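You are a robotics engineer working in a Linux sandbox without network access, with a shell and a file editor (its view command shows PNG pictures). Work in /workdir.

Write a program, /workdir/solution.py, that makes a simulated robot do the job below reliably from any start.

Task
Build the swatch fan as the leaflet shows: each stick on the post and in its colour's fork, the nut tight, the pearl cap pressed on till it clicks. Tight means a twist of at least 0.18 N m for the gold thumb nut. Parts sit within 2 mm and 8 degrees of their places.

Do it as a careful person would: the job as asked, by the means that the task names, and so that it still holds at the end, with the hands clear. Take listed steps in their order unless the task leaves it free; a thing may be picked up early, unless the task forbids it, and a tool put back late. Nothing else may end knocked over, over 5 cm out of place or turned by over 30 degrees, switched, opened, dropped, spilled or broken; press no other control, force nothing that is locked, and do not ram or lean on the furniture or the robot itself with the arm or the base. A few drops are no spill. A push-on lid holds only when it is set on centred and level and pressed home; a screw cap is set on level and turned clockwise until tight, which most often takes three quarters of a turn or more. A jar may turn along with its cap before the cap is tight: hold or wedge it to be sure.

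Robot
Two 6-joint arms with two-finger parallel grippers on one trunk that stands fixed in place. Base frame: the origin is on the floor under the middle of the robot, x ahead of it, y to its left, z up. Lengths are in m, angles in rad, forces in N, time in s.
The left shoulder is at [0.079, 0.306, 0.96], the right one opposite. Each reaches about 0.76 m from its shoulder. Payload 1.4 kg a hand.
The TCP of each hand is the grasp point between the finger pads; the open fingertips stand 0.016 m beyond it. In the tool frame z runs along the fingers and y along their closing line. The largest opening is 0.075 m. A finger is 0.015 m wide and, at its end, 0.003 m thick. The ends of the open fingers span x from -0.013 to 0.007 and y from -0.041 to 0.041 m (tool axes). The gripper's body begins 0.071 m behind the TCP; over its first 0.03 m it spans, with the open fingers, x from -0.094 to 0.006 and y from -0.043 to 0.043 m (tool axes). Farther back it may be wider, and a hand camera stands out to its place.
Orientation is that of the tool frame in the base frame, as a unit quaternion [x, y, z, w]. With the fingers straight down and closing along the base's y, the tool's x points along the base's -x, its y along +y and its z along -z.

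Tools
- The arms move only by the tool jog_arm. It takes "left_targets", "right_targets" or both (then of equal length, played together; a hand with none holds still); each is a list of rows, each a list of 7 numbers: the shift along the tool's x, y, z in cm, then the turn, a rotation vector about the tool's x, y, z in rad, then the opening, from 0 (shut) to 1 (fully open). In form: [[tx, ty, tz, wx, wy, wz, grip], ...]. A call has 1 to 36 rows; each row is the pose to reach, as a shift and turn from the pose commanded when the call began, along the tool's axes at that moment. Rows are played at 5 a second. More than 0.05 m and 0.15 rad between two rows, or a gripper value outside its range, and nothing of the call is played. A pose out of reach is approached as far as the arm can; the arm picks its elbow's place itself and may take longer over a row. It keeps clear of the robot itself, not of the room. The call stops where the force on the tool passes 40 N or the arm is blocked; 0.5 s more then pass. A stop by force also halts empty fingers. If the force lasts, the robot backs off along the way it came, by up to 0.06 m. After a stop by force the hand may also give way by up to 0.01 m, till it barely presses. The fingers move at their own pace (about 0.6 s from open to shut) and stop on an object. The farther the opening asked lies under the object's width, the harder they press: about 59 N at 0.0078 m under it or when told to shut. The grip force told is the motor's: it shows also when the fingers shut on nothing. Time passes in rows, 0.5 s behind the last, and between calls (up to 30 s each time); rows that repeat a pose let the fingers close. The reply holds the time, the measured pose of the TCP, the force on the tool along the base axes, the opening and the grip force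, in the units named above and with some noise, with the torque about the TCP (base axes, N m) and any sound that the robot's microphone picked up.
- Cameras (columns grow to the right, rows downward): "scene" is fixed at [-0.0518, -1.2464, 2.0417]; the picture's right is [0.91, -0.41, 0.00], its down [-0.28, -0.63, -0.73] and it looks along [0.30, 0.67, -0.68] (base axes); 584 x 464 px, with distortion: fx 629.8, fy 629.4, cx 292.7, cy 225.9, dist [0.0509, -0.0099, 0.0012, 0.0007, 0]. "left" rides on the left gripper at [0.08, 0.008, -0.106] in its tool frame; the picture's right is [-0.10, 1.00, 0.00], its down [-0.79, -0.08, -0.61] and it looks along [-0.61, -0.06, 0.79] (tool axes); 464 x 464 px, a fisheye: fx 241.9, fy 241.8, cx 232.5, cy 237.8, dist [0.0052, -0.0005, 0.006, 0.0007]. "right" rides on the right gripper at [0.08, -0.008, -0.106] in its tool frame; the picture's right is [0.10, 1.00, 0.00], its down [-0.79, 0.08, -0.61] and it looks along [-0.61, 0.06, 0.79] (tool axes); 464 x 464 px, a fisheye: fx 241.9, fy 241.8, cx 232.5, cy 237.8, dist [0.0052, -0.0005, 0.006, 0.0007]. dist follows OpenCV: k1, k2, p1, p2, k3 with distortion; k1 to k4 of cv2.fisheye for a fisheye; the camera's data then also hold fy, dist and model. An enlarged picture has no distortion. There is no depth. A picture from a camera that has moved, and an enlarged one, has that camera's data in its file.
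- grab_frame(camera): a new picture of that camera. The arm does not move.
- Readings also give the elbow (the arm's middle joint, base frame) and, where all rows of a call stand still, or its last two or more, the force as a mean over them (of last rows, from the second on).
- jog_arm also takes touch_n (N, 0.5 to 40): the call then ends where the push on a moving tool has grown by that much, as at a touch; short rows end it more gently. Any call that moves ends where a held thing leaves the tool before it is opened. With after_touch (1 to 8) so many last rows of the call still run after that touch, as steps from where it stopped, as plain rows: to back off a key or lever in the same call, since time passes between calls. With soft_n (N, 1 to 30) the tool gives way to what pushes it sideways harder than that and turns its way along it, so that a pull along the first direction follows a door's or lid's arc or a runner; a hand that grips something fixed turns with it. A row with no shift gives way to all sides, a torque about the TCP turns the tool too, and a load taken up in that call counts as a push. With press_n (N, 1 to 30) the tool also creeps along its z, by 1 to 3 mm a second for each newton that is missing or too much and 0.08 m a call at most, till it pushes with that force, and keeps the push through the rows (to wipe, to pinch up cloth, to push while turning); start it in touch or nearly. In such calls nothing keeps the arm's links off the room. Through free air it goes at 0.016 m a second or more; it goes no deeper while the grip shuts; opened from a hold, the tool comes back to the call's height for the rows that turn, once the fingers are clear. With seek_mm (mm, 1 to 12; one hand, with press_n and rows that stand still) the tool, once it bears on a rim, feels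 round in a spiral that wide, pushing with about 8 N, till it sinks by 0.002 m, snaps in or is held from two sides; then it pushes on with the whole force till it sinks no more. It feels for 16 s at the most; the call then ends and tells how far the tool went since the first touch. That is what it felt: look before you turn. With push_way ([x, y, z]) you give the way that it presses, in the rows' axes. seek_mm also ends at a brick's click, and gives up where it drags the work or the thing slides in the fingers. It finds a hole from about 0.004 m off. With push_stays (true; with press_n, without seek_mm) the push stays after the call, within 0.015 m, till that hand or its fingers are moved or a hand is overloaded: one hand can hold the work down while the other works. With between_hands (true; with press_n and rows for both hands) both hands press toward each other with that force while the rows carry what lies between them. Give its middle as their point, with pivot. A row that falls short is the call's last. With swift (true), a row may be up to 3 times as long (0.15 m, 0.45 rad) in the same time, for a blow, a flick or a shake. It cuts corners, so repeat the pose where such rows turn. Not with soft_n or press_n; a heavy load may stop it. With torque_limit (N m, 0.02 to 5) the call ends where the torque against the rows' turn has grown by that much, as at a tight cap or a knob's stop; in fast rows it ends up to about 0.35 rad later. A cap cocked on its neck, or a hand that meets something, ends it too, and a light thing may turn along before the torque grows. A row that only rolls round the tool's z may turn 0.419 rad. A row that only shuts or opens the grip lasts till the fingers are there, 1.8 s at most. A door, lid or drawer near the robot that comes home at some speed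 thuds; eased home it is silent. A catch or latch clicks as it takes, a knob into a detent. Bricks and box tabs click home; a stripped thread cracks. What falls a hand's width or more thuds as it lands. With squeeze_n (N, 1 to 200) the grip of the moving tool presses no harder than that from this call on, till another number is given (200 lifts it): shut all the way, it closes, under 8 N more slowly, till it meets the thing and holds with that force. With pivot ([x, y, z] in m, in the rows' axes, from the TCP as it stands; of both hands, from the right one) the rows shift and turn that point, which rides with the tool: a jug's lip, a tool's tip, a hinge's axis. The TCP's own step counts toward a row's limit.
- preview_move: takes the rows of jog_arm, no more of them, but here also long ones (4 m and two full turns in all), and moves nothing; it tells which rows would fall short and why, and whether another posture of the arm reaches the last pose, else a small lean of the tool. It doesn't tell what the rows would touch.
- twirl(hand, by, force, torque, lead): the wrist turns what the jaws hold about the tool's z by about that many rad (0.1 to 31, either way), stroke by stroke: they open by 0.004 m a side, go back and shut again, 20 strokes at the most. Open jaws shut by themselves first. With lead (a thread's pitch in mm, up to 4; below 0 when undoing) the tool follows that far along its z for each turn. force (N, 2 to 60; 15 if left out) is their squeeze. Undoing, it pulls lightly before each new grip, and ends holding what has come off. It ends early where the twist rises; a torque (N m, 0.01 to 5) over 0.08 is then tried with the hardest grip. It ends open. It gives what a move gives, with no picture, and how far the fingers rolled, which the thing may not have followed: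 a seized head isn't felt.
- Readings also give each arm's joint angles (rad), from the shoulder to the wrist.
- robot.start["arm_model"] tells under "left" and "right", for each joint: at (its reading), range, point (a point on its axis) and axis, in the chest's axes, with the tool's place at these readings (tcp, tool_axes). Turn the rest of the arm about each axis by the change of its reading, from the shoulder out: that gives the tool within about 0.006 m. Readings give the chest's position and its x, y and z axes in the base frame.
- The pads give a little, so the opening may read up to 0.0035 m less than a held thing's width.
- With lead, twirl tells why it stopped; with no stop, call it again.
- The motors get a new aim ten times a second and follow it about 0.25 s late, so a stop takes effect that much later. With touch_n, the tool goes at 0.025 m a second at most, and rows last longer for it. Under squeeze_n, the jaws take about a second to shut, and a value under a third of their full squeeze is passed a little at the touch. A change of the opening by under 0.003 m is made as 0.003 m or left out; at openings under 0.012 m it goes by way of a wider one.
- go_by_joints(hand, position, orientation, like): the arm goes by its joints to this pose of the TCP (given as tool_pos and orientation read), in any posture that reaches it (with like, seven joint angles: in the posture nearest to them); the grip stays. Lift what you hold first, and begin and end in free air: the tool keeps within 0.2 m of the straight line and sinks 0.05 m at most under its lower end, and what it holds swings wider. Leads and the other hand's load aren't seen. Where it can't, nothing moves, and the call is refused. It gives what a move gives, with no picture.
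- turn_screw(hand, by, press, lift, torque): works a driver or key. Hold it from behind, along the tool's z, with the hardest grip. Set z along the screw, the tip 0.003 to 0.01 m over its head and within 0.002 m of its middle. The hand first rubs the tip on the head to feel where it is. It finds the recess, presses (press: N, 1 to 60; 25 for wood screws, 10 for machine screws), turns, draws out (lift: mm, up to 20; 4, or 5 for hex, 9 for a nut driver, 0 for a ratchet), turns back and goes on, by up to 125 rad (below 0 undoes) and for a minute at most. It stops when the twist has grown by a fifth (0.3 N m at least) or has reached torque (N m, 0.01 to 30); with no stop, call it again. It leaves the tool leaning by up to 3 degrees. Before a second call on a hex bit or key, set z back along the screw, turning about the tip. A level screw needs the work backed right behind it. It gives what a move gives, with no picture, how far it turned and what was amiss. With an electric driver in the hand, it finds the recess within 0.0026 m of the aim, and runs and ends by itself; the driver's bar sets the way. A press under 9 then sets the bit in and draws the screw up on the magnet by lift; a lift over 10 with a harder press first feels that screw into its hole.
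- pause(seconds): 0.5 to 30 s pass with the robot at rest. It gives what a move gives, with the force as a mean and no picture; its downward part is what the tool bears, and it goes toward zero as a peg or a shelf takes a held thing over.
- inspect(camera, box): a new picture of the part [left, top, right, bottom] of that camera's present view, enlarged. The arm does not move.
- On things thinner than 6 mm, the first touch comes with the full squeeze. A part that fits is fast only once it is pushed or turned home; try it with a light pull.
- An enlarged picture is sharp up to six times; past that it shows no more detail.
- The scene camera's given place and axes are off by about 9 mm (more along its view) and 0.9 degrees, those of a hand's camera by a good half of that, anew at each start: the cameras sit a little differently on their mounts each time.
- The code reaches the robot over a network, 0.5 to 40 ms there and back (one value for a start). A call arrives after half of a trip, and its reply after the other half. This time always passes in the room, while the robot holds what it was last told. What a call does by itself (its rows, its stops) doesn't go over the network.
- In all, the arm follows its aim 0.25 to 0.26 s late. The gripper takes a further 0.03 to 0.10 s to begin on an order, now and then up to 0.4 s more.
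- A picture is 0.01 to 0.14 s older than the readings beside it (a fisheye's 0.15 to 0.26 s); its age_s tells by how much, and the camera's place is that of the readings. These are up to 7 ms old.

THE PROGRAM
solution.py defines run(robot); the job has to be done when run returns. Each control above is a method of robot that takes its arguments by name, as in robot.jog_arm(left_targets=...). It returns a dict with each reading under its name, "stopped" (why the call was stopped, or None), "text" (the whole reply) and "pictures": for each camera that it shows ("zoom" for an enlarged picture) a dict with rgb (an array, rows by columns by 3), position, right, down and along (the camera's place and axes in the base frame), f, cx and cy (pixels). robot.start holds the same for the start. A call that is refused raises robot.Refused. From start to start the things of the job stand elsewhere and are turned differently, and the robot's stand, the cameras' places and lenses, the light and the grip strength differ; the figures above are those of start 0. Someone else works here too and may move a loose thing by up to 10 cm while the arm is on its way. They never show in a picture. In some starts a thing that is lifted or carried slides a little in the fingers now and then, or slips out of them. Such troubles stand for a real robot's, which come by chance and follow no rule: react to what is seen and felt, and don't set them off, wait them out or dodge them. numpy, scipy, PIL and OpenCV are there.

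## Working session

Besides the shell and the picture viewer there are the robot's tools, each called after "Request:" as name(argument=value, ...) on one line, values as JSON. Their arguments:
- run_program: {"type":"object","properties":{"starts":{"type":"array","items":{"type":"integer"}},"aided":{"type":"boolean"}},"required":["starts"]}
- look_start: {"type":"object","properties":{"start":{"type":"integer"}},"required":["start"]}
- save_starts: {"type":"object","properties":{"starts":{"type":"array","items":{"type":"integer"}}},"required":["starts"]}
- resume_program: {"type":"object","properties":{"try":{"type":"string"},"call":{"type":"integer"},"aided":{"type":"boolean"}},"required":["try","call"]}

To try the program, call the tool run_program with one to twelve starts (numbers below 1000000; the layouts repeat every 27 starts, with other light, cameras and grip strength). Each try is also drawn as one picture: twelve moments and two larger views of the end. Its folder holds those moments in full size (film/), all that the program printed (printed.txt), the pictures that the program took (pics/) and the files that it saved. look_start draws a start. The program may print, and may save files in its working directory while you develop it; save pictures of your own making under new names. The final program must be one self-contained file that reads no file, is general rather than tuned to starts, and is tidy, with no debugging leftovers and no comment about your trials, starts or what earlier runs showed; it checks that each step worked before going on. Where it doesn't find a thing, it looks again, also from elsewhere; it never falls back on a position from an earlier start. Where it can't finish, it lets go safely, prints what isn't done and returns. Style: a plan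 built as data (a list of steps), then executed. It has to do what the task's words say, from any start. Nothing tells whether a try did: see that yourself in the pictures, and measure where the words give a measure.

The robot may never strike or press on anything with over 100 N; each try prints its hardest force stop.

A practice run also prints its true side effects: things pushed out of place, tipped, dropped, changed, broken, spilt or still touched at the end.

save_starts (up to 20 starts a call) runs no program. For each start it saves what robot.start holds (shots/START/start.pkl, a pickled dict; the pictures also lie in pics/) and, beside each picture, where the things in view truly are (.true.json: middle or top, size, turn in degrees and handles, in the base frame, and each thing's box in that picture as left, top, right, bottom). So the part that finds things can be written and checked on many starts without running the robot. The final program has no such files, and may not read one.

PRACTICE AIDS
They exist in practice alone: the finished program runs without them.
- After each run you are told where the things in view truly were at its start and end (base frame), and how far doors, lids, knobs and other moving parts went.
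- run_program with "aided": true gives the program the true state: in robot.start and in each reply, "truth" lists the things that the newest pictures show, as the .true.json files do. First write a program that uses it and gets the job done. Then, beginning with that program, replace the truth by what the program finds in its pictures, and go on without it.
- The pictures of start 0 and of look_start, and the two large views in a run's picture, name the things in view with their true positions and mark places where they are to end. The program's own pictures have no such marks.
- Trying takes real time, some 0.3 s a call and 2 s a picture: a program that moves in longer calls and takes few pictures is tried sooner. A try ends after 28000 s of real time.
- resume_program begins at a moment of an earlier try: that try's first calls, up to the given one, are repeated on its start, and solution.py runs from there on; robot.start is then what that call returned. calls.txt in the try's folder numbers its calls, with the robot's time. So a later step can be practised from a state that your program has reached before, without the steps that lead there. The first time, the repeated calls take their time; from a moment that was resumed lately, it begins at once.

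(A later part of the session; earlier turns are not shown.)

Request:
run_program(starts=[111,113,115,116,118,121,122,124,128,129,93,83], aided=true)

```text
start 111: the program ran to its end; ended at 1610 s after 853 calls; force stops 0; side effects: none; picture: runs/029_start111/film.png
truly, at the start (base frame, m): swatch fan stand middle [0.523, 0.097, 0.778], turned 108.0 degrees; red swatch stick middle [0.557, 0.313, 0.762], turned -96.0 degrees; orange swatch stick middle [0.578, -0.228, 0.762], turned -108.0 degrees; yellow swatch stick middle [0.566, 0.393, 0.762], turned -96.0 degrees; green swatch stick middle [0.59, -0.19, 0.762], turned -108.0 degrees; teal swatch stick middle [0.553, 0.274, 0.762], turned -96.0 degrees; blue swatch stick middle [0.553, -0.304, 0.762], turned -108.0 degrees; purple swatch stick middle [0.57, 0.433, 0.762], turned -96.0 degrees; pink swatch stick middle [0.566, -0.266, 0.762], turned -108.0 degrees; white swatch stick middle [0.602, -0.152, 0.762], turned -108.0 degrees; black swatch stick middle [0.562, 0.353, 0.762], turned -96.0 degrees; hub cover middle [0.669, -0.293, 0.744], turned -121.0 degrees; gold thumb nut middle [0.461, -0.266, 0.754], turned 43.0 degrees; pearl cap middle [0.519, -0.094, 0.748], turned -18.0 degrees; door lever middle [0.138, 0.722, 1.021], turned to -0.0 degrees (shut 0.0, open 40.0); stick board middle [0.569, 0.352, 0.75], turned -96.0 degrees
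truly, at the end (base frame, m): swatch fan stand middle [0.451, 0.035, 0.778], turned -13.0 degrees; red swatch stick middle [0.394, 0.039, 0.764], turned 86.0 degrees; orange swatch stick middle [0.4, 0.061, 0.766], turned 64.0 degrees; yellow swatch stick middle [0.413, 0.078, 0.768], turned 42.0 degrees; green swatch stick middle [0.431, 0.089, 0.77], turned 20.0 degrees; teal swatch stick middle [0.453, 0.093, 0.772], turned -2.0 degrees; blue swatch stick middle [0.475, 0.088, 0.774], turned -24.0 degrees; purple swatch stick middle [0.493, 0.075, 0.776], turned -46.0 degrees; pink swatch stick middle [0.504, 0.057, 0.778], turned -68.0 degrees; white swatch stick middle [0.508, 0.036, 0.78], turned -90.0 degrees; black swatch stick middle [0.504, 0.014, 0.782], turned -112.0 degrees; hub cover middle [0.451, 0.035, 0.788], turned -117.0 degrees; gold thumb nut middle [0.451, 0.035, 0.798], turned -19.0 degrees; pearl cap middle [0.451, 0.035, 0.816], turned -135.0 degrees; stick board middle [0.569, 0.352, 0.75], turned -96.0 degrees; door lever middle [0.138, 0.722, 1.021], turned to -0.0 degrees (shut 0.0, open 40.0)
truly, parts that move: door lever turns from 0 (shut) to 40 (open) degrees: -0 at the start, -0 to -0 on the way, -0 at the end
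TROUBLE the pearl cap could not be picked up

start 113: the program ran to its end; ended at 1673 s after 925 calls; force stops 0; side effects: none; picture: runs/029_start113/film.png
truly, at the start (base frame, m): swatch fan stand middle [0.557, 0.024, 0.778], turned -81.0 degrees; red swatch stick middle [0.53, 0.231, 0.762], turned -75.0 degrees; orange swatch stick middle [0.573, -0.273, 0.762], turned -92.0 degrees; yellow swatch stick middle [0.509, 0.309, 0.762], turned -75.0 degrees; green swatch stick middle [0.574, -0.233, 0.762], turned -92.0 degrees; teal swatch stick middle [0.54, 0.193, 0.762], turned -75.0 degrees; blue swatch stick middle [0.57, -0.353, 0.762], turned -92.0 degrees; purple swatch stick middle [0.498, 0.347, 0.762], turned -75.0 degrees; pink swatch stick middle [0.572, -0.313, 0.762], turned -92.0 degrees; white swatch stick middle [0.576, -0.193, 0.762], turned -92.0 degrees; black swatch stick middle [0.519, 0.27, 0.762], turned -75.0 degrees; hub cover middle [0.498, -0.161, 0.749], turned 39.0 degrees; gold thumb nut middle [0.452, -0.23, 0.751], turned -24.0 degrees; pearl cap middle [0.464, -0.3, 0.757], turned 161.0 degrees; stick board middle [0.527, 0.272, 0.75], turned -75.0 degrees
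truly, at the end (base frame, m): swatch fan stand middle [0.454, -0.029, 0.778], turned -36.0 degrees; red swatch stick middle [0.403, -0.002, 0.764], turned 62.0 degrees; orange swatch stick middle [0.417, 0.015, 0.766], turned 40.0 degrees; yellow swatch stick middle [0.435, 0.026, 0.768], turned 18.0 degrees; green swatch stick middle [0.457, 0.029, 0.77], turned -3.0 degrees; teal swatch stick middle [0.478, 0.023, 0.772], turned -25.0 degrees; blue swatch stick middle [0.496, 0.01, 0.774], turned -47.0 degrees; purple swatch stick middle [0.507, -0.008, 0.776], turned -70.0 degrees; pink swatch stick middle [0.511, -0.03, 0.778], turned -92.0 degrees; white swatch stick middle [0.506, -0.051, 0.78], turned -113.0 degrees; black swatch stick middle [0.494, -0.069, 0.782], turned -135.0 degrees; hub cover middle [0.454, -0.028, 0.788], turned 97.0 degrees; gold thumb nut middle [0.454, -0.029, 0.798], turned -54.0 degrees; pearl cap middle [0.454, -0.029, 0.816], turned 115.0 degrees; door lever middle [0.139, 0.672, 1.021], turned to -0.0 degrees (shut 0.0, open 40.0); stick board middle [0.527, 0.272, 0.75], turned -75.0 degrees
truly, parts that move: door lever turns from 0 (shut) to 40 (open) degrees: -0 at the start, -0 to -0 on the way, -0 at the end
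TROUBLE the thumb nut could not be picked up

start 115: the program ran to its end; ended at 1021 s after 572 calls; force stops 0; side effects: none; picture: runs/029_start115/film.png
truly, at the start (base frame, m): swatch fan stand middle [0.454, 0.045, 0.778], turned -5.0 degrees; red swatch stick middle [0.447, 0.296, 0.762], turned -82.0 degrees; orange swatch stick middle [0.49, -0.185, 0.762], turned -89.0 degrees; yellow swatch stick middle [0.437, 0.376, 0.762], turned -82.0 degrees; green swatch stick middle [0.49, -0.145, 0.762], turned -89.0 degrees; teal swatch stick middle [0.453, 0.257, 0.762], turned -82.0 degrees; blue swatch stick middle [0.491, -0.265, 0.762], turned -89.0 degrees; purple swatch stick middle [0.431, 0.415, 0.762], turned -82.0 degrees; pink swatch stick middle [0.491, -0.225, 0.762], turned -89.0 degrees; white swatch stick middle [0.49, -0.105, 0.762], turned -89.0 degrees; black swatch stick middle [0.442, 0.336, 0.762], turned -82.0 degrees; hub cover middle [0.432, -0.14, 0.752], turned 109.0 degrees; gold thumb nut middle [0.395, -0.186, 0.754], turned -89.0 degrees; pearl cap middle [0.332, -0.246, 0.749], turned 65.0 degrees; stick board middle [0.45, 0.337, 0.75], turned -82.0 degrees; black powder jar middle [0.546, -0.44, 0.761], turned -90.0 degrees
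truly, at the end (base frame, m): swatch fan stand middle [0.379, 0.047, 0.778], turned -65.0 degrees; red swatch stick middle [0.348, 0.095, 0.764], turned 33.0 degrees; orange swatch stick middle [0.367, 0.103, 0.766], turned 12.0 degrees; yellow swatch stick middle [0.39, 0.103, 0.768], turned -11.0 degrees; green swatch stick middle [0.409, 0.095, 0.77], turned -32.0 degrees; teal swatch stick middle [0.426, 0.08, 0.772], turned -54.0 degrees; blue swatch stick middle [0.435, 0.06, 0.774], turned -76.0 degrees; purple swatch stick middle [0.435, 0.038, 0.776], turned -99.0 degrees; pink swatch stick middle [0.428, 0.018, 0.778], turned -121.0 degrees; white swatch stick middle [0.415, 0.002, 0.78], turned -142.0 degrees; black swatch stick middle [0.395, -0.009, 0.782], turned -164.0 degrees; hub cover middle [0.38, 0.046, 0.788], turned 155.0 degrees; gold thumb nut middle [0.379, 0.047, 0.798], turned 17.0 degrees; pearl cap middle [0.379, 0.047, 0.816], turned -163.0 degrees; stick board middle [0.45, 0.337, 0.75], turned -82.0 degrees; black powder jar middle [0.546, -0.44, 0.761], turned -90.0 degrees

start 116: the program ran to its end; ended at 1116 s after 623 calls; force stops 0; side effects: none; picture: runs/029_start116/film.png
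truly, at the start (base frame, m): swatch fan stand middle [0.491, 0.092, 0.778], turned -25.0 degrees; red swatch stick middle [0.5, 0.306, 0.762], turned -91.0 degrees; orange swatch stick middle [0.532, -0.196, 0.762], turned -89.0 degrees; yellow swatch stick middle [0.502, 0.386, 0.762], turned -91.0 degrees; green swatch stick middle [0.531, -0.156, 0.762], turned -89.0 degrees; teal swatch stick middle [0.499, 0.266, 0.762], turned -91.0 degrees; blue swatch stick middle [0.534, -0.276, 0.762], turned -89.0 degrees; purple swatch stick middle [0.503, 0.426, 0.762], turned -91.0 degrees; pink swatch stick middle [0.533, -0.236, 0.762], turned -89.0 degrees; white swatch stick middle [0.531, -0.116, 0.762], turned -89.0 degrees; black swatch stick middle [0.501, 0.346, 0.762], turned -91.0 degrees; hub cover middle [0.547, -0.304, 0.749], turned -140.0 degrees; gold thumb nut middle [0.437, -0.198, 0.754], turned -89.0 degrees; pearl cap middle [0.415, -0.161, 0.757], turned 156.0 degrees; stick board middle [0.509, 0.346, 0.75], turned -91.0 degrees; black powder jar middle [0.596, -0.44, 0.761], turned -90.0 degrees
truly, at the end (base frame, m): swatch fan stand middle [0.399, 0.044, 0.778], turned -68.0 degrees; red swatch stick middle [0.37, 0.093, 0.764], turned 31.0 degrees; orange swatch stick middle [0.39, 0.101, 0.766], turned 10.0 degrees; yellow swatch stick middle [0.412, 0.1, 0.768], turned -12.0 degrees; green swatch stick middle [0.431, 0.092, 0.77], turned -34.0 degrees; teal swatch stick middle [0.447, 0.076, 0.772], turned -56.0 degrees; blue swatch stick middle [0.456, 0.056, 0.774], turned -78.0 degrees; purple swatch stick middle [0.456, 0.033, 0.776], turned -100.0 degrees; pink swatch stick middle [0.448, 0.013, 0.778], turned -123.0 degrees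; white swatch stick middle [0.433, -0.003, 0.78], turned -144.0 degrees; black swatch stick middle [0.413, -0.012, 0.782], turned -166.0 degrees; hub cover middle [0.399, 0.044, 0.788], turned 157.0 degrees; gold thumb nut middle [0.399, 0.044, 0.798], turned -170.0 degrees; pearl cap middle [0.399, 0.044, 0.816], turned 28.0 degrees; stick board middle [0.509, 0.346, 0.75], turned -91.0 degrees; black powder jar middle [0.596, -0.44, 0.761], turned -90.0 degrees

start 118: the program ran to its end; ended at 1900 s after 1011 calls; force stops 0; side effects: none; picture: runs/029_start118/film.png
truly, at the start (base frame, m): swatch fan stand middle [0.474, 0.132, 0.778], turned -12.0 degrees; red swatch stick middle [0.479, 0.368, 0.762], turned -106.0 degrees; orange swatch stick middle [0.478, -0.145, 0.762], turned -90.0 degrees; yellow swatch stick middle [0.5, 0.445, 0.762], turned -106.0 degrees; green swatch stick middle [0.478, -0.105, 0.762], turned -90.0 degrees; teal swatch stick middle [0.468, 0.33, 0.762], turned -106.0 degrees; blue swatch stick middle [0.478, -0.225, 0.762], turned -90.0 degrees; purple swatch stick middle [0.511, 0.484, 0.762], turned -106.0 degrees; pink swatch stick middle [0.478, -0.185, 0.762], turned -90.0 degrees; white swatch stick middle [0.478, -0.065, 0.762], turned -90.0 degrees; black swatch stick middle [0.49, 0.407, 0.762], turned -106.0 degrees; hub cover middle [0.469, -0.134, 0.752], turned -38.0 degrees; gold thumb nut middle [0.352, -0.126, 0.75], turned 101.0 degrees; pearl cap middle [0.332, -0.194, 0.748], turned -111.0 degrees; purple powder jar middle [0.546, -0.455, 0.761], turned -90.0 degrees; black powder jar middle [0.546, -0.39, 0.761], turned -90.0 degrees
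truly, at the end (base frame, m): swatch fan stand middle [0.377, 0.083, 0.778], turned -24.0 degrees; red swatch stick middle [0.322, 0.098, 0.764], turned 75.0 degrees; orange swatch stick middle [0.331, 0.118, 0.766], turned 53.0 degrees; yellow swatch stick middle [0.347, 0.132, 0.768], turned 31.0 degrees; green swatch stick middle [0.368, 0.14, 0.77], turned 9.0 degrees; teal swatch stick middle [0.39, 0.139, 0.772], turned -13.0 degrees; blue swatch stick middle [0.41, 0.13, 0.774], turned -35.0 degrees; purple swatch stick middle [0.425, 0.115, 0.776], turned -57.0 degrees; pink swatch stick middle [0.433, 0.094, 0.778], turned -79.0 degrees; white swatch stick middle [0.433, 0.072, 0.78], turned -101.0 degrees; black swatch stick middle [0.425, 0.052, 0.782], turned -123.0 degrees; hub cover middle [0.377, 0.083, 0.788], turned -87.0 degrees; gold thumb nut middle [0.377, 0.083, 0.798], turned -48.0 degrees; pearl cap middle [0.377, 0.083, 0.816], turned 151.0 degrees; stick board middle [0.497, 0.405, 0.75], turned -106.0 degrees; black powder jar middle [0.546, -0.39, 0.761], turned -90.0 degrees
TROUBLE the left arm was stopped: stopped in row 10 (left hand): the held thing left the tool; the commanded pose is now the measured one
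TROUBLE the red stick could not be picked up
TROUBLE the red stick could not be picked up
TROUBLE the left arm was stopped: stopped in row 2 (left hand): the held thing left the tool; the commanded pose is now the measured one
TROUBLE the pearl cap could not be picked up
TROUBLE the pearl cap could not be picked up

start 121: the program ran to its end; ended at 1225 s after 698 calls; force stops 0; side effects: none; picture: runs/029_start121/film.png
truly, at the start (base frame, m): swatch fan stand middle [0.465, 0.058, 0.778], turned -146.0 degrees; red swatch stick middle [0.467, 0.287, 0.762], turned -82.0 degrees; orange swatch stick middle [0.478, -0.195, 0.762], turned -90.0 degrees; yellow swatch stick middle [0.457, 0.366, 0.762], turned -82.0 degrees; green swatch stick middle [0.478, -0.155, 0.762], turned -90.0 degrees; teal swatch stick middle [0.473, 0.247, 0.762], turned -82.0 degrees; blue swatch stick middle [0.478, -0.275, 0.762], turned -90.0 degrees; purple swatch stick middle [0.451, 0.406, 0.762], turned -82.0 degrees; pink swatch stick middle [0.478, -0.235, 0.762], turned -90.0 degrees; white swatch stick middle [0.478, -0.115, 0.762], turned -90.0 degrees; black swatch stick middle [0.462, 0.326, 0.762], turned -82.0 degrees; hub cover middle [0.395, -0.303, 0.749], turned -142.0 degrees; gold thumb nut middle [0.371, -0.204, 0.754], turned -127.0 degrees; pearl cap middle [0.383, -0.255, 0.757], turned -90.0 degrees; stick board middle [0.47, 0.327, 0.75], turned -82.0 degrees; black powder jar middle [0.546, -0.44, 0.761], turned -90.0 degrees
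truly, at the end (base frame, m): swatch fan stand middle [0.393, 0.032, 0.778], turned -64.0 degrees; red swatch stick middle [0.36, 0.08, 0.764], turned 35.0 degrees; orange swatch stick middle [0.38, 0.088, 0.766], turned 13.0 degrees; yellow swatch stick middle [0.402, 0.089, 0.768], turned -9.0 degrees; green swatch stick middle [0.422, 0.081, 0.77], turned -31.0 degrees; teal swatch stick middle [0.439, 0.067, 0.772], turned -53.0 degrees; blue swatch stick middle [0.449, 0.047, 0.774], turned -75.0 degrees; purple swatch stick middle [0.45, 0.025, 0.776], turned -97.0 degrees; pink swatch stick middle [0.443, 0.004, 0.778], turned -119.0 degrees; white swatch stick middle [0.429, -0.012, 0.78], turned -141.0 degrees; black swatch stick middle [0.41, -0.022, 0.782], turned -163.0 degrees; hub cover middle [0.393, 0.032, 0.788], turned 23.0 degrees; gold thumb nut middle [0.393, 0.032, 0.798], turned 4.0 degrees; pearl cap middle [0.393, 0.032, 0.816], turned 39.0 degrees; stick board middle [0.47, 0.327, 0.75], turned -82.0 degrees; black powder jar middle [0.547, -0.441, 0.761], turned -90.0 degrees

start 122: the program ran to its end; ended at 1096 s after 612 calls; force stops 0; side effects: none; picture: runs/029_start122/film.png
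truly, at the start (base frame, m): swatch fan stand middle [0.533, 0.024, 0.778], turned 10.0 degrees; red swatch stick middle [0.517, 0.271, 0.762], turned -58.0 degrees; orange swatch stick middle [0.528, -0.245, 0.762], turned -90.0 degrees; yellow swatch stick middle [0.475, 0.339, 0.762], turned -58.0 degrees; green swatch stick middle [0.528, -0.205, 0.762], turned -90.0 degrees; teal swatch stick middle [0.538, 0.237, 0.762], turned -58.0 degrees; blue swatch stick middle [0.528, -0.325, 0.762], turned -90.0 degrees; purple swatch stick middle [0.454, 0.374, 0.762], turned -58.0 degrees; pink swatch stick middle [0.528, -0.285, 0.762], turned -90.0 degrees; white swatch stick middle [0.528, -0.165, 0.762], turned -90.0 degrees; black swatch stick middle [0.496, 0.305, 0.762], turned -58.0 degrees; hub cover middle [0.516, -0.159, 0.752], turned 153.0 degrees; gold thumb nut middle [0.418, -0.257, 0.754], turned -123.0 degrees; pearl cap middle [0.626, -0.316, 0.748], turned 131.0 degrees; stick board middle [0.503, 0.31, 0.75], turned -58.0 degrees; black powder jar middle [0.596, -0.49, 0.761], turned -90.0 degrees
truly, at the end (base frame, m): swatch fan stand middle [0.4, 0.007, 0.778], turned -72.0 degrees; red swatch stick middle [0.375, 0.059, 0.764], turned 27.0 degrees; orange swatch stick middle [0.396, 0.064, 0.766], turned 5.0 degrees; yellow swatch stick middle [0.418, 0.062, 0.768], turned -18.0 degrees; green swatch stick middle [0.437, 0.052, 0.77], turned -39.0 degrees; teal swatch stick middle [0.451, 0.035, 0.772], turned -61.0 degrees; blue swatch stick middle [0.458, 0.014, 0.774], turned -84.0 degrees; purple swatch stick middle [0.456, -0.008, 0.776], turned -106.0 degrees; pink swatch stick middle [0.446, -0.028, 0.778], turned -128.0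 degrees; white swatch stick middle [0.429, -0.042, 0.78], turned -150.0 degrees; black swatch stick middle [0.41, -0.049, 0.782], turned -171.0 degrees; hub cover middle [0.4, 0.008, 0.788], turned -172.0 degrees; gold thumb nut middle [0.4, 0.007, 0.798], turned 39.0 degrees; pearl cap middle [0.4, 0.007, 0.816], turned 165.0 degrees; stick board middle [0.503, 0.31, 0.75], turned -58.0 degrees; nut and stick board middle [0.51, -0.245, 0.75], turned -90.0 degrees
truly, parts that move: door lever turns from 0 (shut) to 40 (open) degrees: -0 at the start, -0 to -0 on the way, -0 at the end

start 124: the program ran to its end; ended at 1538 s after 848 calls; force stops 0; side effects: none; picture: runs/029_start124/film.png
truly, at the start (base frame, m): swatch fan stand middle [0.46, 0.03, 0.778], turned -91.0 degrees; red swatch stick middle [0.482, 0.218, 0.762], turned -92.0 degrees; orange swatch stick middle [0.479, -0.297, 0.762], turned -82.0 degrees; yellow swatch stick middle [0.486, 0.298, 0.762], turned -92.0 degrees; green swatch stick middle [0.474, -0.258, 0.762], turned -82.0 degrees; teal swatch stick middle [0.481, 0.178, 0.762], turned -92.0 degrees; blue swatch stick middle [0.49, -0.377, 0.762], turned -82.0 degrees; purple swatch stick middle [0.487, 0.338, 0.762], turned -92.0 degrees; pink swatch stick middle [0.485, -0.337, 0.762], turned -82.0 degrees; white swatch stick middle [0.469, -0.218, 0.762], turned -82.0 degrees; black swatch stick middle [0.484, 0.258, 0.762], turned -92.0 degrees; hub cover middle [0.393, -0.199, 0.749], turned -17.0 degrees; gold thumb nut middle [0.385, -0.31, 0.754], turned -82.0 degrees; pearl cap middle [0.385, -0.352, 0.757], turned 20.0 degrees; door lever middle [0.039, 0.622, 1.021], turned to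 -0.0 degrees (shut 0.0, open 40.0); nut and stick board middle [0.462, -0.3, 0.75], turned -82.0 degrees
truly, at the end (base frame, m): swatch fan stand middle [0.38, 0.004, 0.778], turned -72.0 degrees; red swatch stick middle [0.354, 0.055, 0.764], turned 27.0 degrees; orange swatch stick middle [0.375, 0.061, 0.766], turned 5.0 degrees; yellow swatch stick middle [0.397, 0.059, 0.768], turned -17.0 degrees; green swatch stick middle [0.416, 0.049, 0.77], turned -39.0 degrees; teal swatch stick middle [0.43, 0.032, 0.772], turned -61.0 degrees; blue swatch stick middle [0.437, 0.011, 0.774], turned -83.0 degrees; purple swatch stick middle [0.436, -0.01, 0.776], turned -105.0 degrees; pink swatch stick middle [0.426, -0.03, 0.778], turned -127.0 degrees; white swatch stick middle [0.41, -0.045, 0.78], turned -149.0 degrees; black swatch stick middle [0.39, -0.053, 0.782], turned -170.0 degrees; hub cover middle [0.38, 0.003, 0.788], turned -15.0 degrees; gold thumb nut middle [0.38, 0.004, 0.798], turned -53.0 degrees; pearl cap middle [0.38, 0.004, 0.816], turned 49.0 degrees; nut and stick board middle [0.467, -0.301, 0.75], turned -83.0 degrees; door lever middle [0.039, 0.622, 1.021], turned to -0.0 degrees (shut 0.0, open 40.0)
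truly, parts that move: door lever turns from 0 (shut) to 40 (open) degrees: -0 at the start, -0 to -0 on the way, -0 at the end
TROUBLE the hub cover could not be picked up
TROUBLE the hub cover could not be picked up

start 128: the program ran to its end; ended at 1201 s after 662 calls; force stops 0; side effects: none; picture: runs/029_start128/film.png
truly, at the start (base frame, m): swatch fan stand middle [0.487, -0.065, 0.778], turned -34.0 degrees; red swatch stick middle [0.469, 0.164, 0.762], turned -81.0 degrees; orange swatch stick middle [0.582, -0.375, 0.762], turned -126.0 degrees; yellow swatch stick middle [0.457, 0.243, 0.762], turned -81.0 degrees; green swatch stick middle [0.606, -0.342, 0.762], turned -126.0 degrees; teal swatch stick middle [0.475, 0.125, 0.762], turned -81.0 degrees; blue swatch stick middle [0.535, -0.439, 0.762], turned -126.0 degrees; purple swatch stick middle [0.451, 0.283, 0.762], turned -81.0 degrees; pink swatch stick middle [0.559, -0.407, 0.762], turned -126.0 degrees; white swatch stick middle [0.63, -0.31, 0.762], turned -126.0 degrees; black swatch stick middle [0.463, 0.204, 0.762], turned -81.0 degrees; hub cover middle [0.538, -0.241, 0.752], turned -92.0 degrees; gold thumb nut middle [0.506, -0.318, 0.754], turned -126.0 degrees; pearl cap middle [0.417, -0.333, 0.748], turned 0.0 degrees; stick board middle [0.471, 0.205, 0.75], turned -81.0 degrees; black powder jar middle [0.596, -0.59, 0.761], turned -90.0 degrees
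truly, at the end (base frame, m): swatch fan stand middle [0.397, -0.034, 0.778], turned -73.0 degrees; red swatch stick middle [0.372, 0.017, 0.764], turned 26.0 degrees; orange swatch stick middle [0.393, 0.023, 0.766], turned 4.0 degrees; yellow swatch stick middle [0.415, 0.021, 0.768], turned -18.0 degrees; green swatch stick middle [0.434, 0.01, 0.77], turned -40.0 degrees; teal swatch stick middle [0.448, -0.007, 0.772], turned -62.0 degrees; blue swatch stick middle [0.454, -0.028, 0.774], turned -84.0 degrees; purple swatch stick middle [0.453, -0.05, 0.776], turned -106.0 degrees; pink swatch stick middle [0.442, -0.07, 0.778], turned -128.0 degrees; white swatch stick middle [0.426, -0.084, 0.78], turned -149.0 degrees; black swatch stick middle [0.406, -0.091, 0.782], turned -171.0 degrees; hub cover middle [0.398, -0.034, 0.788], turned -110.0 degrees; gold thumb nut middle [0.397, -0.034, 0.798], turned 11.0 degrees; pearl cap middle [0.397, -0.034, 0.816], turned -149.0 degrees; nut and stick board middle [0.569, -0.364, 0.75], turned -126.0 degrees; stick board middle [0.471, 0.205, 0.75], turned -81.0 degrees
truly, parts that move: door lever turns from 0 (shut) to 40 (open) degrees: -0 at the start, -0 to -0 on the way, -0 at the end
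TROUBLE the left arm does not reach there

start 129: the program ran to its end; ended at 1095 s after 595 calls; force stops 0; side effects: none; picture: runs/029_start129/film.png
truly, at the start (base frame, m): swatch fan stand middle [0.42, -0.083, 0.778], turned -173.0 degrees; red swatch stick middle [0.423, 0.148, 0.762], turned -84.0 degrees; orange swatch stick middle [0.478, -0.345, 0.762], turned -90.0 degrees; yellow swatch stick middle [0.415, 0.228, 0.762], turned -84.0 degrees; green swatch stick middle [0.478, -0.305, 0.762], turned -90.0 degrees; teal swatch stick middle [0.428, 0.108, 0.762], turned -84.0 degrees; blue swatch stick middle [0.478, -0.425, 0.762], turned -90.0 degrees; purple swatch stick middle [0.41, 0.267, 0.762], turned -84.0 degrees; pink swatch stick middle [0.478, -0.385, 0.762], turned -90.0 degrees; white swatch stick middle [0.478, -0.265, 0.762], turned -90.0 degrees; black swatch stick middle [0.419, 0.188, 0.762], turned -84.0 degrees; hub cover middle [0.549, -0.429, 0.752], turned 132.0 degrees; gold thumb nut middle [0.355, -0.341, 0.751], turned 16.0 degrees; pearl cap middle [0.364, -0.428, 0.757], turned -3.0 degrees; nut and stick board middle [0.461, -0.345, 0.75], turned -90.0 degrees; stick board middle [0.427, 0.189, 0.75], turned -84.0 degrees
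truly, at the end (base frame, m): swatch fan stand middle [0.384, -0.059, 0.778], turned -83.0 degrees; red swatch stick middle [0.368, -0.004, 0.764], turned 16.0 degrees; orange swatch stick middle [0.39, -0.002, 0.766], turned -6.0 degrees; yellow swatch stick middle [0.411, -0.008, 0.768], turned -28.0 degrees; green swatch stick middle [0.428, -0.023, 0.77], turned -50.0 degrees; teal swatch stick middle [0.439, -0.041, 0.772], turned -72.0 degrees; blue swatch stick middle [0.441, -0.063, 0.774], turned -94.0 degrees; purple swatch stick middle [0.436, -0.084, 0.776], turned -116.0 degrees; pink swatch stick middle [0.422, -0.102, 0.778], turned -138.0 degrees; white swatch stick middle [0.404, -0.113, 0.78], turned -160.0 degrees; black swatch stick middle [0.383, -0.116, 0.782], turned 178.0 degrees; hub cover middle [0.385, -0.059, 0.788], turned -72.0 degrees; gold thumb nut middle [0.384, -0.059, 0.798], turned -26.0 degrees; pearl cap middle [0.384, -0.059, 0.816], turned 126.0 degrees; nut and stick board middle [0.461, -0.345, 0.75], turned -90.0 degrees; stick board middle [0.427, 0.189, 0.75], turned -84.0 degrees
truly, parts that move: door lever turns from 0 (shut) to 40 (open) degrees: -0 at the start, -0 to -0 on the way, -0 at the end

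start 93: the program ran to its end; ended at 1188 s after 653 calls; force stops 0; side effects: none; picture: runs/029_start93/film.png
truly, at the start (base frame, m): swatch fan stand middle [0.449, 0.112, 0.778], turned 84.0 degrees; red swatch stick middle [0.422, 0.316, 0.762], turned -102.0 degrees; orange swatch stick middle [0.48, -0.177, 0.762], turned -87.0 degrees; yellow swatch stick middle [0.438, 0.394, 0.762], turned -102.0 degrees; green swatch stick middle [0.478, -0.137, 0.762], turned -87.0 degrees; teal swatch stick middle [0.414, 0.276, 0.762], turned -102.0 degrees; blue swatch stick middle [0.485, -0.257, 0.762], turned -87.0 degrees; purple swatch stick middle [0.447, 0.433, 0.762], turned -102.0 degrees; pink swatch stick middle [0.482, -0.217, 0.762], turned -87.0 degrees; white swatch stick middle [0.475, -0.097, 0.762], turned -87.0 degrees; black swatch stick middle [0.43, 0.355, 0.762], turned -102.0 degrees; hub cover middle [0.415, -0.097, 0.752], turned -110.0 degrees; gold thumb nut middle [0.361, -0.248, 0.751], turned 125.0 degrees; pearl cap middle [0.362, -0.303, 0.749], turned 178.0 degrees; black powder jar middle [0.546, -0.44, 0.761], turned -90.0 degrees; purple powder jar middle [0.546, -0.505, 0.761], turned -90.0 degrees
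truly, at the end (base frame, m): swatch fan stand middle [0.385, 0.057, 0.778], turned -65.0 degrees; red swatch stick middle [0.354, 0.105, 0.764], turned 33.0 degrees; orange swatch stick middle [0.374, 0.114, 0.766], turned 12.0 degrees; yellow swatch stick middle [0.396, 0.114, 0.768], turned -11.0 degrees; green swatch stick middle [0.416, 0.105, 0.77], turned -32.0 degrees; teal swatch stick middle [0.432, 0.091, 0.772], turned -54.0 degrees; blue swatch stick middle [0.441, 0.071, 0.774], turned -76.0 degrees; purple swatch stick middle [0.442, 0.049, 0.776], turned -98.0 degrees; pink swatch stick middle [0.435, 0.028, 0.778], turned -120.0 degrees; white swatch stick middle [0.42, 0.012, 0.78], turned -142.0 degrees; black swatch stick middle [0.401, 0.002, 0.782], turned -165.0 degrees; hub cover middle [0.386, 0.057, 0.788], turned -146.0 degrees; gold thumb nut middle [0.385, 0.057, 0.798], turned 143.0 degrees; pearl cap middle [0.385, 0.057, 0.816], turned 88.0 degrees; stick board middle [0.438, 0.353, 0.75], turned -102.0 degrees; black powder jar middle [0.546, -0.44, 0.761], turned -90.0 degrees
TROUBLE the right arm does not reach there
TROUBLE the right arm was stopped: stopped in row 12 (right hand): the arm was blocked; the commanded pose is now the measured one

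start 83: the program ran to its end; ended at 1101 s after 614 calls; force stops 0; side effects: none; picture: runs/029_start83/film.png
truly, at the start (base frame, m): swatch fan stand middle [0.472, 0.044, 0.778], turned -161.0 degrees; red swatch stick middle [0.485, 0.269, 0.762], turned -96.0 degrees; orange swatch stick middle [0.526, -0.241, 0.762], turned -77.0 degrees; yellow swatch stick middle [0.493, 0.348, 0.762], turned -96.0 degrees; green swatch stick middle [0.517, -0.202, 0.762], turned -77.0 degrees; teal swatch stick middle [0.481, 0.229, 0.762], turned -96.0 degrees; blue swatch stick middle [0.544, -0.319, 0.762], turned -77.0 degrees; purple swatch stick middle [0.498, 0.388, 0.762], turned -96.0 degrees; pink swatch stick middle [0.535, -0.28, 0.762], turned -77.0 degrees; white swatch stick middle [0.508, -0.163, 0.762], turned -77.0 degrees; black swatch stick middle [0.489, 0.309, 0.762], turned -96.0 degrees; hub cover middle [0.447, -0.175, 0.752], turned -63.0 degrees; gold thumb nut middle [0.433, -0.263, 0.754], turned -77.0 degrees; pearl cap middle [0.447, -0.321, 0.757], turned -77.0 degrees; stick board middle [0.497, 0.308, 0.75], turned -96.0 degrees; black powder jar middle [0.596, -0.49, 0.761], turned -90.0 degrees
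truly, at the end (base frame, m): swatch fan stand middle [0.4, 0.004, 0.778], turned -73.0 degrees; red swatch stick middle [0.375, 0.056, 0.764], turned 26.0 degrees; orange swatch stick middle [0.395, 0.062, 0.766], turned 4.0 degrees; yellow swatch stick middle [0.418, 0.059, 0.768], turned -18.0 degrees; green swatch stick middle [0.437, 0.048, 0.77], turned -40.0 degrees; teal swatch stick middle [0.451, 0.032, 0.772], turned -62.0 degrees; blue swatch stick middle [0.457, 0.011, 0.774], turned -84.0 degrees; purple swatch stick middle [0.456, -0.011, 0.776], turned -106.0 degrees; pink swatch stick middle [0.445, -0.03, 0.778], turned -128.0 degrees; white swatch stick middle [0.429, -0.045, 0.78], turned -149.0 degrees; black swatch stick middle [0.409, -0.052, 0.782], turned -171.0 degrees; hub cover middle [0.4, 0.005, 0.788], turned -87.0 degrees; gold thumb nut middle [0.4, 0.004, 0.798], turned -51.0 degrees; pearl cap middle [0.4, 0.004, 0.816], turned 61.0 degrees; stick board middle [0.497, 0.308, 0.75], turned -96.0 degrees; nut and stick board middle [0.51, -0.245, 0.75], turned -77.0 degrees
truly, parts that move: door lever turns from 0 (shut) to 40 (open) degrees: -0 at the start, -0 to -0 on the way, -0 at the end
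```

```bash
cd /workdir; grep -n -v "^\[[0-9/]*\] *\(feel\|wring\|stroke\)" runs/029_start111/out.txt | sed -n '/DONE tighten/,$p' | cut -c1-200 | head -120
```

```text
302:[570/182] DONE tighten the thumb nut
303:[574/184]   spot pearl cap [514. -88. 755.] 0.8599 0.6476 True
304:[578/186]   measured pearl cap [520.9  -84.94 750.4 ] tilt [31, 35] [np.float64(0.64), np.float64(0.74)]
305:[578/186]   grip right yaw 28 pitch 15 cost 1.8 footing [0.49] headroom 0.0416
306:[580/187]   at part 0.6731 [ -2.84   0.19 -34.7 ] depth -0.1736
307:[582/188]   at part 0.5879 [-4.43  1.46 -5.23] depth -0.4507
308:[584/189]   at part 0.6164 [-4.27  1.54 -5.18] depth -0.1312
309:[586/190]   at part 0.6281 [-4.89  0.73 -5.02] depth -0.1064
310:[591/192]   measured pearl cap [522.94 -83.62 747.8 ] tilt [89, 90] [np.float64(0.9), np.float64(0.69)]
311:[591/192]   grip right yaw 64 pitch 10 cost 2.87 footing [0.38] headroom 0.04088
312:[593/193]   at part 0.7482 [ -2.86   1.52 -33.19] depth 0.2048
313:[595/194]   at part 0.6735 [-0.99 -0.27  0.25] depth 0.8179
314:[596/194]   width 0.0153
315:[598/195]     held 0.7255 [3.26 0.57 9.56] [-0.98  0.16  0.16] was [2.57 0.   9.65]
316:[598/195]   stand up at [ 409.13 -369.63  760.8 ] pitch 45 tilt 55.11 cost 1.157 headroom 0.01373
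317:[608/197]   measured pearl cap [ 423.07 -374.1   746.93] tilt [133, 133] [np.float64(0.95), np.float64(0.79)]
318:[608/197]   grip right yaw -13 pitch 0 cost 2.173 footing [0.12] headroom 0.08793
319:[610/198]   at part 0.951 [ -1.02   1.69 -35.25] depth 0.06726
320:[612/199]   at part 1 [0.64 1.43 0.29] depth 0.594
321:[613/199]   width 0.0156
322:[615/200]     held 0.8839 [ 0.29 -0.09  9.04] [-0.73 -0.    0.68] was [-0.28  0.    9.71]
323:[615/200]   stand up at [ 407.71 -368.69  756.76] pitch 40 tilt 92.81 cost 1.947 headroom 0.02117
324:[625/202]   measured pearl cap [ 407.98 -368.52  747.52] tilt [91, 90] [np.float64(0.86), np.float64(0.99)]
325:[625/202]   grip right yaw -11 pitch 0 cost 1.395 footing [0.16] headroom 0.08852
326:[627/203]   at part 0.9241 [ -2.43  -1.29 -32.7 ] depth 0.2451
327:[629/204]   at part 0.8847 [-1.98 -1.16 -0.07] depth 0.2911
328:[631/205]   at part 0.9119 [-1.46  0.24 -1.18] depth 0.6092
329:[633/206]   at part 0.9127 [-0.39 -0.26  0.3 ] depth 0.4449
330:[634/206]   width 0.0156
331:[636/207]     held 0.9661 [ 0.53 -0.03  8.9 ] [-1.    0.    0.01] was [0.34 0.   9.7 ]
332:[636/207]   stand up at [ 407.46 -368.7   758.62] pitch 45 tilt 45.7 cost 0.9646 headroom 0.01155
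333:[646/209]   measured pearl cap [ 422.8  -372.25  746.8 ] tilt [133, 133] [np.float64(0.95), np.float64(0.8)]
334:[646/209]   grip right yaw -14 pitch 0 cost 2.176 footing [0.12] headroom 0.0878
335:[648/210]   at part 0.8848 [ -1.49   1.45 -33.68] depth -0.2228
336:[650/211]   at part 1 [-0.3   0.62 -0.11] depth 0.5279
337:[651/211]   width 0.0156
338:[653/212]     held 0.8858 [0.61 0.06 9.2 ] [-0.73 -0.    0.68] was [ 0.46  0.   10.11]
339:[653/212]   stand up at [ 407.85 -368.87  756.76] pitch 40 tilt 92.79 cost 1.946 headroom 0.02117
340:[663/214]   measured pearl cap [ 405.32 -369.11  747.04] tilt [91, 90] [np.float64(0.82), np.float64(0.99)]
341:[663/214]   grip right yaw -12 pitch 0 cost 1.398 footing [0.17] headroom 0.08804
342:[665/215]   at part 0.9252 [  0.45   1.62 -34.5 ] depth 0.5019
343:[667/216]   at part 0.911 [-0.27  0.84 -0.45] depth 1.021
344:[668/216]   width 0.0153
345:[670/217]     held 0.9762 [ 1.16 -0.19  9.24] [-1.    0.    0.02] was [ 0.48  0.   10.45]
346:[670/217]   stand up at [ 407.1  -368.48  759.43] pitch 45 tilt 45.94 cost 0.9566 headroom 0.01235
347:[680/219]   measured pearl cap [ 425.5  -369.11  746.63] tilt [132, 132] [np.float64(0.92), np.float64(0.97)]
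348:[680/219]   grip right yaw -71 pitch -30 cost 1.912 footing [0.08] headroom 0.02878
349:[682/220]   at part 0.9033 [ -1.03   1.67 -34.37] depth 2.067
350:[684/221]   at part 0.8994 [-0.35  2.15 -4.07] depth 2.087
351:[686/222]   at part 0.9135 [-0.08  1.75 -4.3 ] depth 2.392
352:[688/223]   at part 0.9018 [-0.31  1.64 -4.08] depth 2.199
353:[693/225]   measured pearl cap [ 425.92 -369.51  746.49] tilt [132, 132] [np.float64(0.92), np.float64(0.97)]
354:[693/225]   grip right yaw -51 pitch 0 cost 2.545 footing [0.08] headroom 0.08749
355:[695/226]   at part 0.8873 [ -0.15   0.17 -34.07] depth 0.1718
356:[697/227]   at part 0.945 [1.83 1.03 0.37] depth 0.6139
357:[699/228]   at part 0.9102 [ 0.4   0.88 -1.11] depth 0.844
358:[700/228]   width 0.0159
359:[702/229]     held 0.8253 [-0.56 -1.23 11.12] [-0.73 -0.12  0.68] was [ 0.45  0.   11.11]
360:[702/229]   stand up at [ 406.81 -367.32  756.76] pitch 40 tilt 92.6 cost 1.942 headroom 0.02117
361:[712/231]   measured pearl cap [ 407.12 -370.99  746.75] tilt [92, 90] [np.float64(0.91), np.float64(0.99)]
362:[712/231]   grip right yaw -10 pitch 0 cost 1.421 footing [0.17] headroom 0.08775
363:[714/232]   at part 0.949 [ -0.62   1.07 -32.31] depth 0.9419
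364:[716/233]   at part 0.9398 [0.26 0.08 0.28] depth 1.189
365:[717/233]   width 0.0156
366:[719/234]     held 0.9585 [-0.   -0.06  8.41] [-1.   -0.    0.01] was [-0.22  0.    9.72]
367:[719/234]   stand up at [ 407.   -368.6   758.01] pitch 45 tilt 46.11 cost 0.992 headroom 0.01094
368:[724/234] TROUBLE the pearl cap could not be picked up
369:[729/236]     stand 0.81 [454.    44.99 739.97] -11.35
370:[730/237]   on post pearl cap 0.0399 height 74.13 [-0.96  1.17 74.07] 0.01408
371:[734/239]   measured pearl cap [ 422.22 -370.15  747.66] tilt [133, 133] [np.float64(0.94), np.float64(0.92)]
372:[734/239]   grip right yaw -15 pitch 0 cost 2.387 footing [0.16] headroom 0.08866
373:[736/240]   at part 0.8619 [ -2.02   1.12 -31.96] depth -0.5193
374:[738/241]   at part 1 [ 1.04 -0.41  0.68] depth -0.06528
375:[739/241]   width 0.0156
376:[741/242]     held 0.6959 [-0.6   1.07  9.21] [-0.73  0.11  0.68] was [-1.14  0.    9.32]
377:[741/242]   stand up at [ 407.22 -369.76  756.76] pitch 40 tilt 93.04 cost 1.952 headroom 0.02117
378:[751/244]   measured pearl cap [ 407.34 -372.26  746.8 ] tilt [86, 90] [np.float64(0.82), np.float64(0.98)]
379:[751/244]   grip right yaw -22 pitch 0 cost 1.404 footing [0.18] headroom 0.0878
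380:[753/245]   at part 0.9588 [ -1.12   0.02 -33.35] depth 0.9831
381:[755/246]   at part 0.9258 [0.3  0.02 0.95] depth 0.9003
382:[756/246]   width 0.0153
383:[758/247]     held 0.973 [ 1.41 -0.09  7.49] [-1.    0.03  0.  ] was [-0.27  0.    9.05]
384:[758/247]   stand up at [ 407.67 -368.72  758.57] pitch 45 tilt 45.19 cost 0.9552 headroom 0.0115
385:[768/249]   measured pearl cap [ 422.78 -372.62  746.95] tilt [136, 132] [np.float64(0.81), np.float64(0.92)]
386:[768/249]   grip right yaw -19 pitch -15 cost 2.485 footing [0.16] headroom 0.06034
387:[770/250]   at part 0.8517 [ -1.67   1.   -31.48] depth 1.416
388:[772/251]   at part 0.9636 [-1.35  0.96 -2.21] depth 1.595
389:[774/252]   at part 0.9348 [-1.55  0.67 -2.48] depth 1.62
390:[776/253]   at part 0.9355 [-1.19  0.72 -1.98] depth 1.538
391:[777/253]   width 0.0156
392:[779/254]     held 0.7692 [ 3.31  0.42 11.56] [-0.86  0.11  0.5 ] was [ 2.82  0.   12.26]
393:[779/254]   stand up at [ 407.4  -369.15  761.13] pitch 45 tilt 74.73 cost 1.585 headroom 0.01406
394:[789/256]   measured pearl cap [ 406.63 -371.2   746.52] tilt [90, 90] [np.float64(0.92), np.float64(0.91)]
395:[789/256]   grip right yaw -18 pitch 0 cost 1.435 footing [0.14] headroom 0.08752
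396:[791/257]   at part 0.9479 [ -0.26   0.15 -32.25] depth 1.124
397:[793/258]   at part 0.8455 [ 1.6  -0.71  0.29] depth 0.7983
398:[795/259]   at part 0.9482 [-0.95 -0.93  0.07] depth 1.575
399:[796/259]   width 0.0153
400:[798/260]     held 1 [ 3.18 -0.01  7.81] [-1.   -0.01 -0.01] was [0.6  0.   9.93]
401:[798/260]   stand up at [ 407.78 -368.86  760.36] pitch 45 tilt 44.2 cost 0.9184 headroom 0.01329
402:[808/262]   measured pearl cap [ 402.51 -367.24  753.13] tilt [42, 39] [np.float64(0.05), np.float64(0.07)]
403:[811/264]   spot pearl cap [ 400. -368.  755.] 0.9943 0.9398 True
404:[815/266]   measured pearl cap [ 396.64 -368.33  748.73] tilt [1, 1] [np.float64(0.94), np.float64(1.0)]
405:[815/266]   grip right yaw -56 pitch 0 cost -0.01326 footing [0.07] headroom 0.08973
406:[817/267]   at part 1 [ -0.44  -0.43 -30.82] depth -0.4009
407:[819/268]   at part 0.9167 [ 1.6  -0.87 -0.21] depth -0.2109
408:[821/269]   at part 0.9375 [ 0.8  -0.17 -0.92] depth -0.1109
409:[822/269]   width 0.0156
410:[824/270]     held 0.8359 [-0.99  0.13 11.34] [ 0.01  0.   -1.  ] was [-0.57  0.   10.93]
411:[827/271]     held 1 [-0.89  0.06 11.56] [ 0.01 -0.   -1.  ] was [-0.69  0.11 10.85]
412:[828/272]     stand 0.75 [450.35  46.18 741.  ] -11.32
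413:[830/273]     stand 0.74 [450.63  46.65 741.2 ] -11.24
414:[831/274]     held 1 [-0.95 -0.08 11.47] [ 0.01  0.   -1.  ] was [-0.51  0.04 10.96]
415:[833/275]     stand 0.77 [450.06  47.31 741.19] -11.24
416:[833/275]   landed [ 5.42  0.99 77.21] [3.  2.3 2.3]
417:[835/276]     stand 0.72 [450.16  46.61 741.45] -11.39
418:[836/277]     held 1 [-1.44 -0.32 11.96] [-0.  0. -1.] was [-1.36 -0.06 12.12]
419:[838/278]     stand 0.75 [450.09  46.68 740.92] -11.22
420:[838/278]   landed [ 0.43  0.74 75.92] [-1.1 -1.2  0.6]
424:[842/279]     stand 0.73 [450.82  45.68 741.31] -11.33
```

```bash
cd /workdir; cat src/50_parts.py
```

```text
# ---------------------------------------------------------------- cover, nut and cap

class Part:
    """A turned part.  Its frame is in its middle, with z along its axis; the figures are given in mm.

    profile and faces hold radii and heights, bite is how far past the middle the fingertips are to go,
    and home is the height over the table at which its underside is to end.
    """

    def __init__(self, name, colour, profile, faces, bore, bite, home):
        self.name, self.colour, self.bite, self.home = name, colour, bite * MM, home * MM
        self.radius, self.height = np.max(profile, 0) * MM
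        middle = np.array([0, self.height / 2])
        self.profile, self.faces, self.bore = np.array(profile) * MM - middle, np.array(faces) * MM - middle, bore * MM
        self.hull = np.vstack([circle((0, 0, z), radius, 60, 0)[:, :3] for radius, z in self.profile])

    def fills(self, width):
        """Whether fingers that are so far apart hold this part."""
        return -4 * MM < width - 2 * self.radius < 1.5 * MM

    def model(self, eye):
        """The outline, and the rim and hole of the flat face that is in view."""
        sight = unit(eye)
        across = unit(np.cross(sight, (0.01, 0.002, 1)))
        flat = self.hull @ np.array([across, np.cross(sight, across)]).T / (1 - self.hull @ sight / norm(eye))[:, None]
        loop = cv2.convexHull((flat / MM).astype(np.float32), returnPoints=False)[:, 0]
        loop = np.r_[loop, loop[0]]
        walked = np.r_[0, np.cumsum(norm(np.diff(flat[loop], axis=0)))]
        points = np.stack([np.interp(np.linspace(0, walked[-1], 48, endpoint=False), walked, values)
                           for values in self.hull[loop].T], -1)
        along = unit(np.roll(points, -1, 0) - np.roll(points, 1, 0))
        parts = [edges(points, unit(np.cross(along, sight)), along, 0)]
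        for radius, z in self.faces:
            if np.sign(z) * unit(eye - (0, 0, z))[2] > 0.2:
                rim = circle((0, 0, z), radius, 40, 0, 0.7)
                parts += [rim[rim[:, 3:6] @ sight > 0.2], circle((0, 0, z), self.bore, 14, 0, 1.5)]
        return np.vstack(parts)


COVER = Part("hub cover", (140, 115, 108), profile=[(15.6, 0), (16, 0.4), (16, 7.6), (15.6, 8)],
             faces=[(15.6, 8), (15.6, 0)], bore=3, bite=2.5, home=44)
NUT = Part("thumb nut", (125, 95, 32), profile=[(8, 0), (13, 4.3), (13.3, 5.7), (13.3, 11.6), (12.6, 13)],
           faces=[(12.4, 13), (8, 0)], bore=2.85, bite=3.5, home=52)
CAP = Part("pearl cap", WHITE, profile=[(7.9, 0), (8.5, 0.6), (8.5, 12), (6.4, 16), (1, 18)],
           faces=[(7.7, 0)], bore=2.85, bite=6, home=67)


def pointing(axis, place):
    """A pose with its z along the axis."""
    lean = np.arccos(np.clip(axis[2], -1, 1))
    return frame(rot(lean * heading(np.arctan2(axis[1], axis[0]) + np.pi / 2)), place)


AXES = [rot(tilt * DEG * heading(angle))[:, 2] for tilt in range(0, 181, 18)
        for angle in np.linspace(0, 2 * np.pi, max(1, int(19 * np.sin(tilt * DEG))), endpoint=False)]


def quality(view, part, fit):
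    """The share of a fitted part's edges that the picture shows crisply.  Shading does not count."""
    found = visible_edges(view, part.model, fit.pose)
    if len(found) < 12:
        return 0.0
    points = carry(fit.pose, found[:, :3])
    pixels = view.pixels(points)
    normal = unit(view.pixels(points + 1e-4 * found[:, 6:9] @ fit.pose[:3, :3].T) - pixels)[:, ::-1] * [1, -1]
    step = max(0.25 * MM * view.lens.focal[0] / norm(view.eye - fit.pose[:3, 3]), 1)
    light = blur(np.log(view.image + 12), 0.6 * step)
    lines = sample(light, pixels[:, None] + step * np.arange(-4, 5)[:, None] * normal[:, None])
    crisp = norm(1.5 * (lines[:, 2:5] - lines[:, 4:7]) - 0.5 * (lines[:, :3] - lines[:, 6:])).max(1)
    return fit.support * np.average(np.clip((crisp - 0.02) / 0.06, 0, 1), weights=found[:, 12])


def merit(view, part, fit):
    """What speaks for a fit: the edges that are there less those that are not."""
    return (quality(view, part, fit) - 0.5) * visible_edges(view, part.model, fit.pose)[:, 12].sum()


def locate(view, part, pose, reach):
    """The part, lying as in the pose, within so many mm of it: how much speaks for it, and where."""
    offsets = nudges(span(reach, 1))
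    offsets[:, :3] = offsets[:, :3] @ pose[:3, :3]
    pose, share = search(view, part.model, pose, offsets, 0.8 * MM)
    return (share - 0.55) * visible_edges(view, part.model, pose)[:, 12].sum(), pose


def find_part(views, part, places, reach):
    """The part near a place given for each view, however it lies: a fit for each view."""
    tries = [[locate(view, part, pointing(axis, place), reach) for view, place in zip(views, places)]
             for axis in AXES if part is not COVER or axis[2] > 0]
    tries.sort(key=lambda found: -sum(score for score, _ in found))
    upward = [found for found in tries[6:] if found[0][1][2, 2] > 0.9]
    results = [[refine([view], part.model, pose, spread(8, 8, 15, 1), 1.5 * MM) for view, (_, pose) in zip(views, found)]
               for found in tries[:6] + upward[:2]]
    return max(results, key=lambda fits: sum(merit(view, part, fit) for view, fit in zip(views, fits))
               - 30 * norm(fits[0].pose[:3, 2] - fits[-1].pose[:3, 2]))


def fit_part(view, part, pose, reach, slack=(1.5, 2)):
    """The part, sought up to so many mm from a pose; slack is the doubt in height (mm) and level (degrees)."""
    pose = locate(view, part, pose, reach)[1]
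    return refine([view], part.model, pose, spread(8, *slack, 1), 1.5 * MM)


def is_part(view, part, fit, least=0.55):
    points = carry(fit.pose, 0.6 * part.hull[::7])
    colours = sample(blur(view.image, 2), view.pixels(points))
    return quality(view, part, fit) > least and (part is COVER or np.mean(likeness(colours, part.colour)) > 0.25)


def sighted_from(views, fits):
    """The pose on which fits in several views agree; each tells little of the depth."""
    weights = [np.eye(3) - 0.95 * np.outer(*[unit(view.eye - fit.pose[:3, 3])] * 2) for view, fit in zip(views, fits)]
    place = np.linalg.solve(sum(weights), sum(weight @ fit.pose[:3, 3] for weight, fit in zip(weights, fits)))
    return pointing(unit(sum(fit.pose[:3, 2] for fit in fits)), place)


def round_spots(view, part, area, count):
    """Places in the picture with a round outline of the part's size and about its colour, best first."""
    points = area.points(TABLE + 6 * MM + part.height / 2)
    shown = view.sees(points)
    middles = view.pixels(points[shown])
    radii = (1.04 * part.radius * view.lens.focal[0] / norm(points[shown] - view.eye))[:, None, None]
    light = blur(np.log(view.image + 12), 0.8)
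    slopes = [cv2.Sobel(light, -1, *order, scale=1 / 8) for order in ((1, 0), (0, 1))]
    ways = heading(np.arange(20) * np.pi / 10)[:, :2]
    rim = 0
    for way in ways:
        across, along = (norm(slopes[0] * x + slopes[1] * y) for x, y in (way, (way[1], -way[0])))
        edge = np.clip((across - along) / 0.05, -0.5, 1).astype(np.float32)
        rim = rim + sample(edge, middles[:, None] + radii * np.outer([0.92, 1.0, 1.1], way)).max(1) / len(ways)
    inner = sample(blur(view.image, 1.0), middles[:, None] + 0.55 * radii * ways[::2])
    score = np.zeros(shown.shape)
    score[shown] = rim * (0.4 + 0.6 * likeness(inner, part.colour).mean(1))
    return [(np.r_[place, points[0, 0, 2]], score[cell]) for place, cell in area.peaks(score, count, 18 * MM)]


def footing(views, part, pose, yaws):
    """For each yaw of the hand, from 0 to 1: how uneven or high it is where the fingers would come down."""
    low = carry(pose, part.hull)[:, 2].min()
    spots = grid(span(10, 1) * MM, np.multiply.outer([-1, 1], part.radius + np.arange(2, 11) * MM).ravel(), [0])
    points = carry(turn("z", yaws, (*pose[:2, 3], low + 3 * MM)), spots)
    costs, seen = 0, 0
    for view in views:
        scale = MM * view.lens.focal[0] / norm(view.eye - pose[:3, 3])
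        light = np.log(view.image + 12)
        fine = blur(light, 0.35 * scale)
        slope = np.hypot(*(norm(cv2.Sobel(fine - blur(light, 1.2 * scale), -1, *order)) for order in ((1, 0), (0, 1))))
        cost = cv2.dilate(np.clip(slope * scale / 8 / 0.06 - 0.5, 0, 1).astype(np.float32), np.ones((7, 7)))
        if low < TABLE + 4 * MM:
            cost = np.maximum(cost, np.clip(fine[..., 0] - fine[..., 2] - 0.2, 0, 0.2) / 0.2)
        own = np.zeros(cost.shape, np.float32)
        cv2.fillConvexPoly(own, cv2.convexHull(view.pixels(carry(pose, 1.12 * part.hull)).astype(np.int32)), 1)
        shown = view.sees(points) & (sample(own, view.pixels(points)) < 0.5)
        costs, seen = costs + shown * sample(cost, view.pixels(points)), seen + shown
    return costs.sum(1) / np.maximum(seen.sum(1), 1)
```

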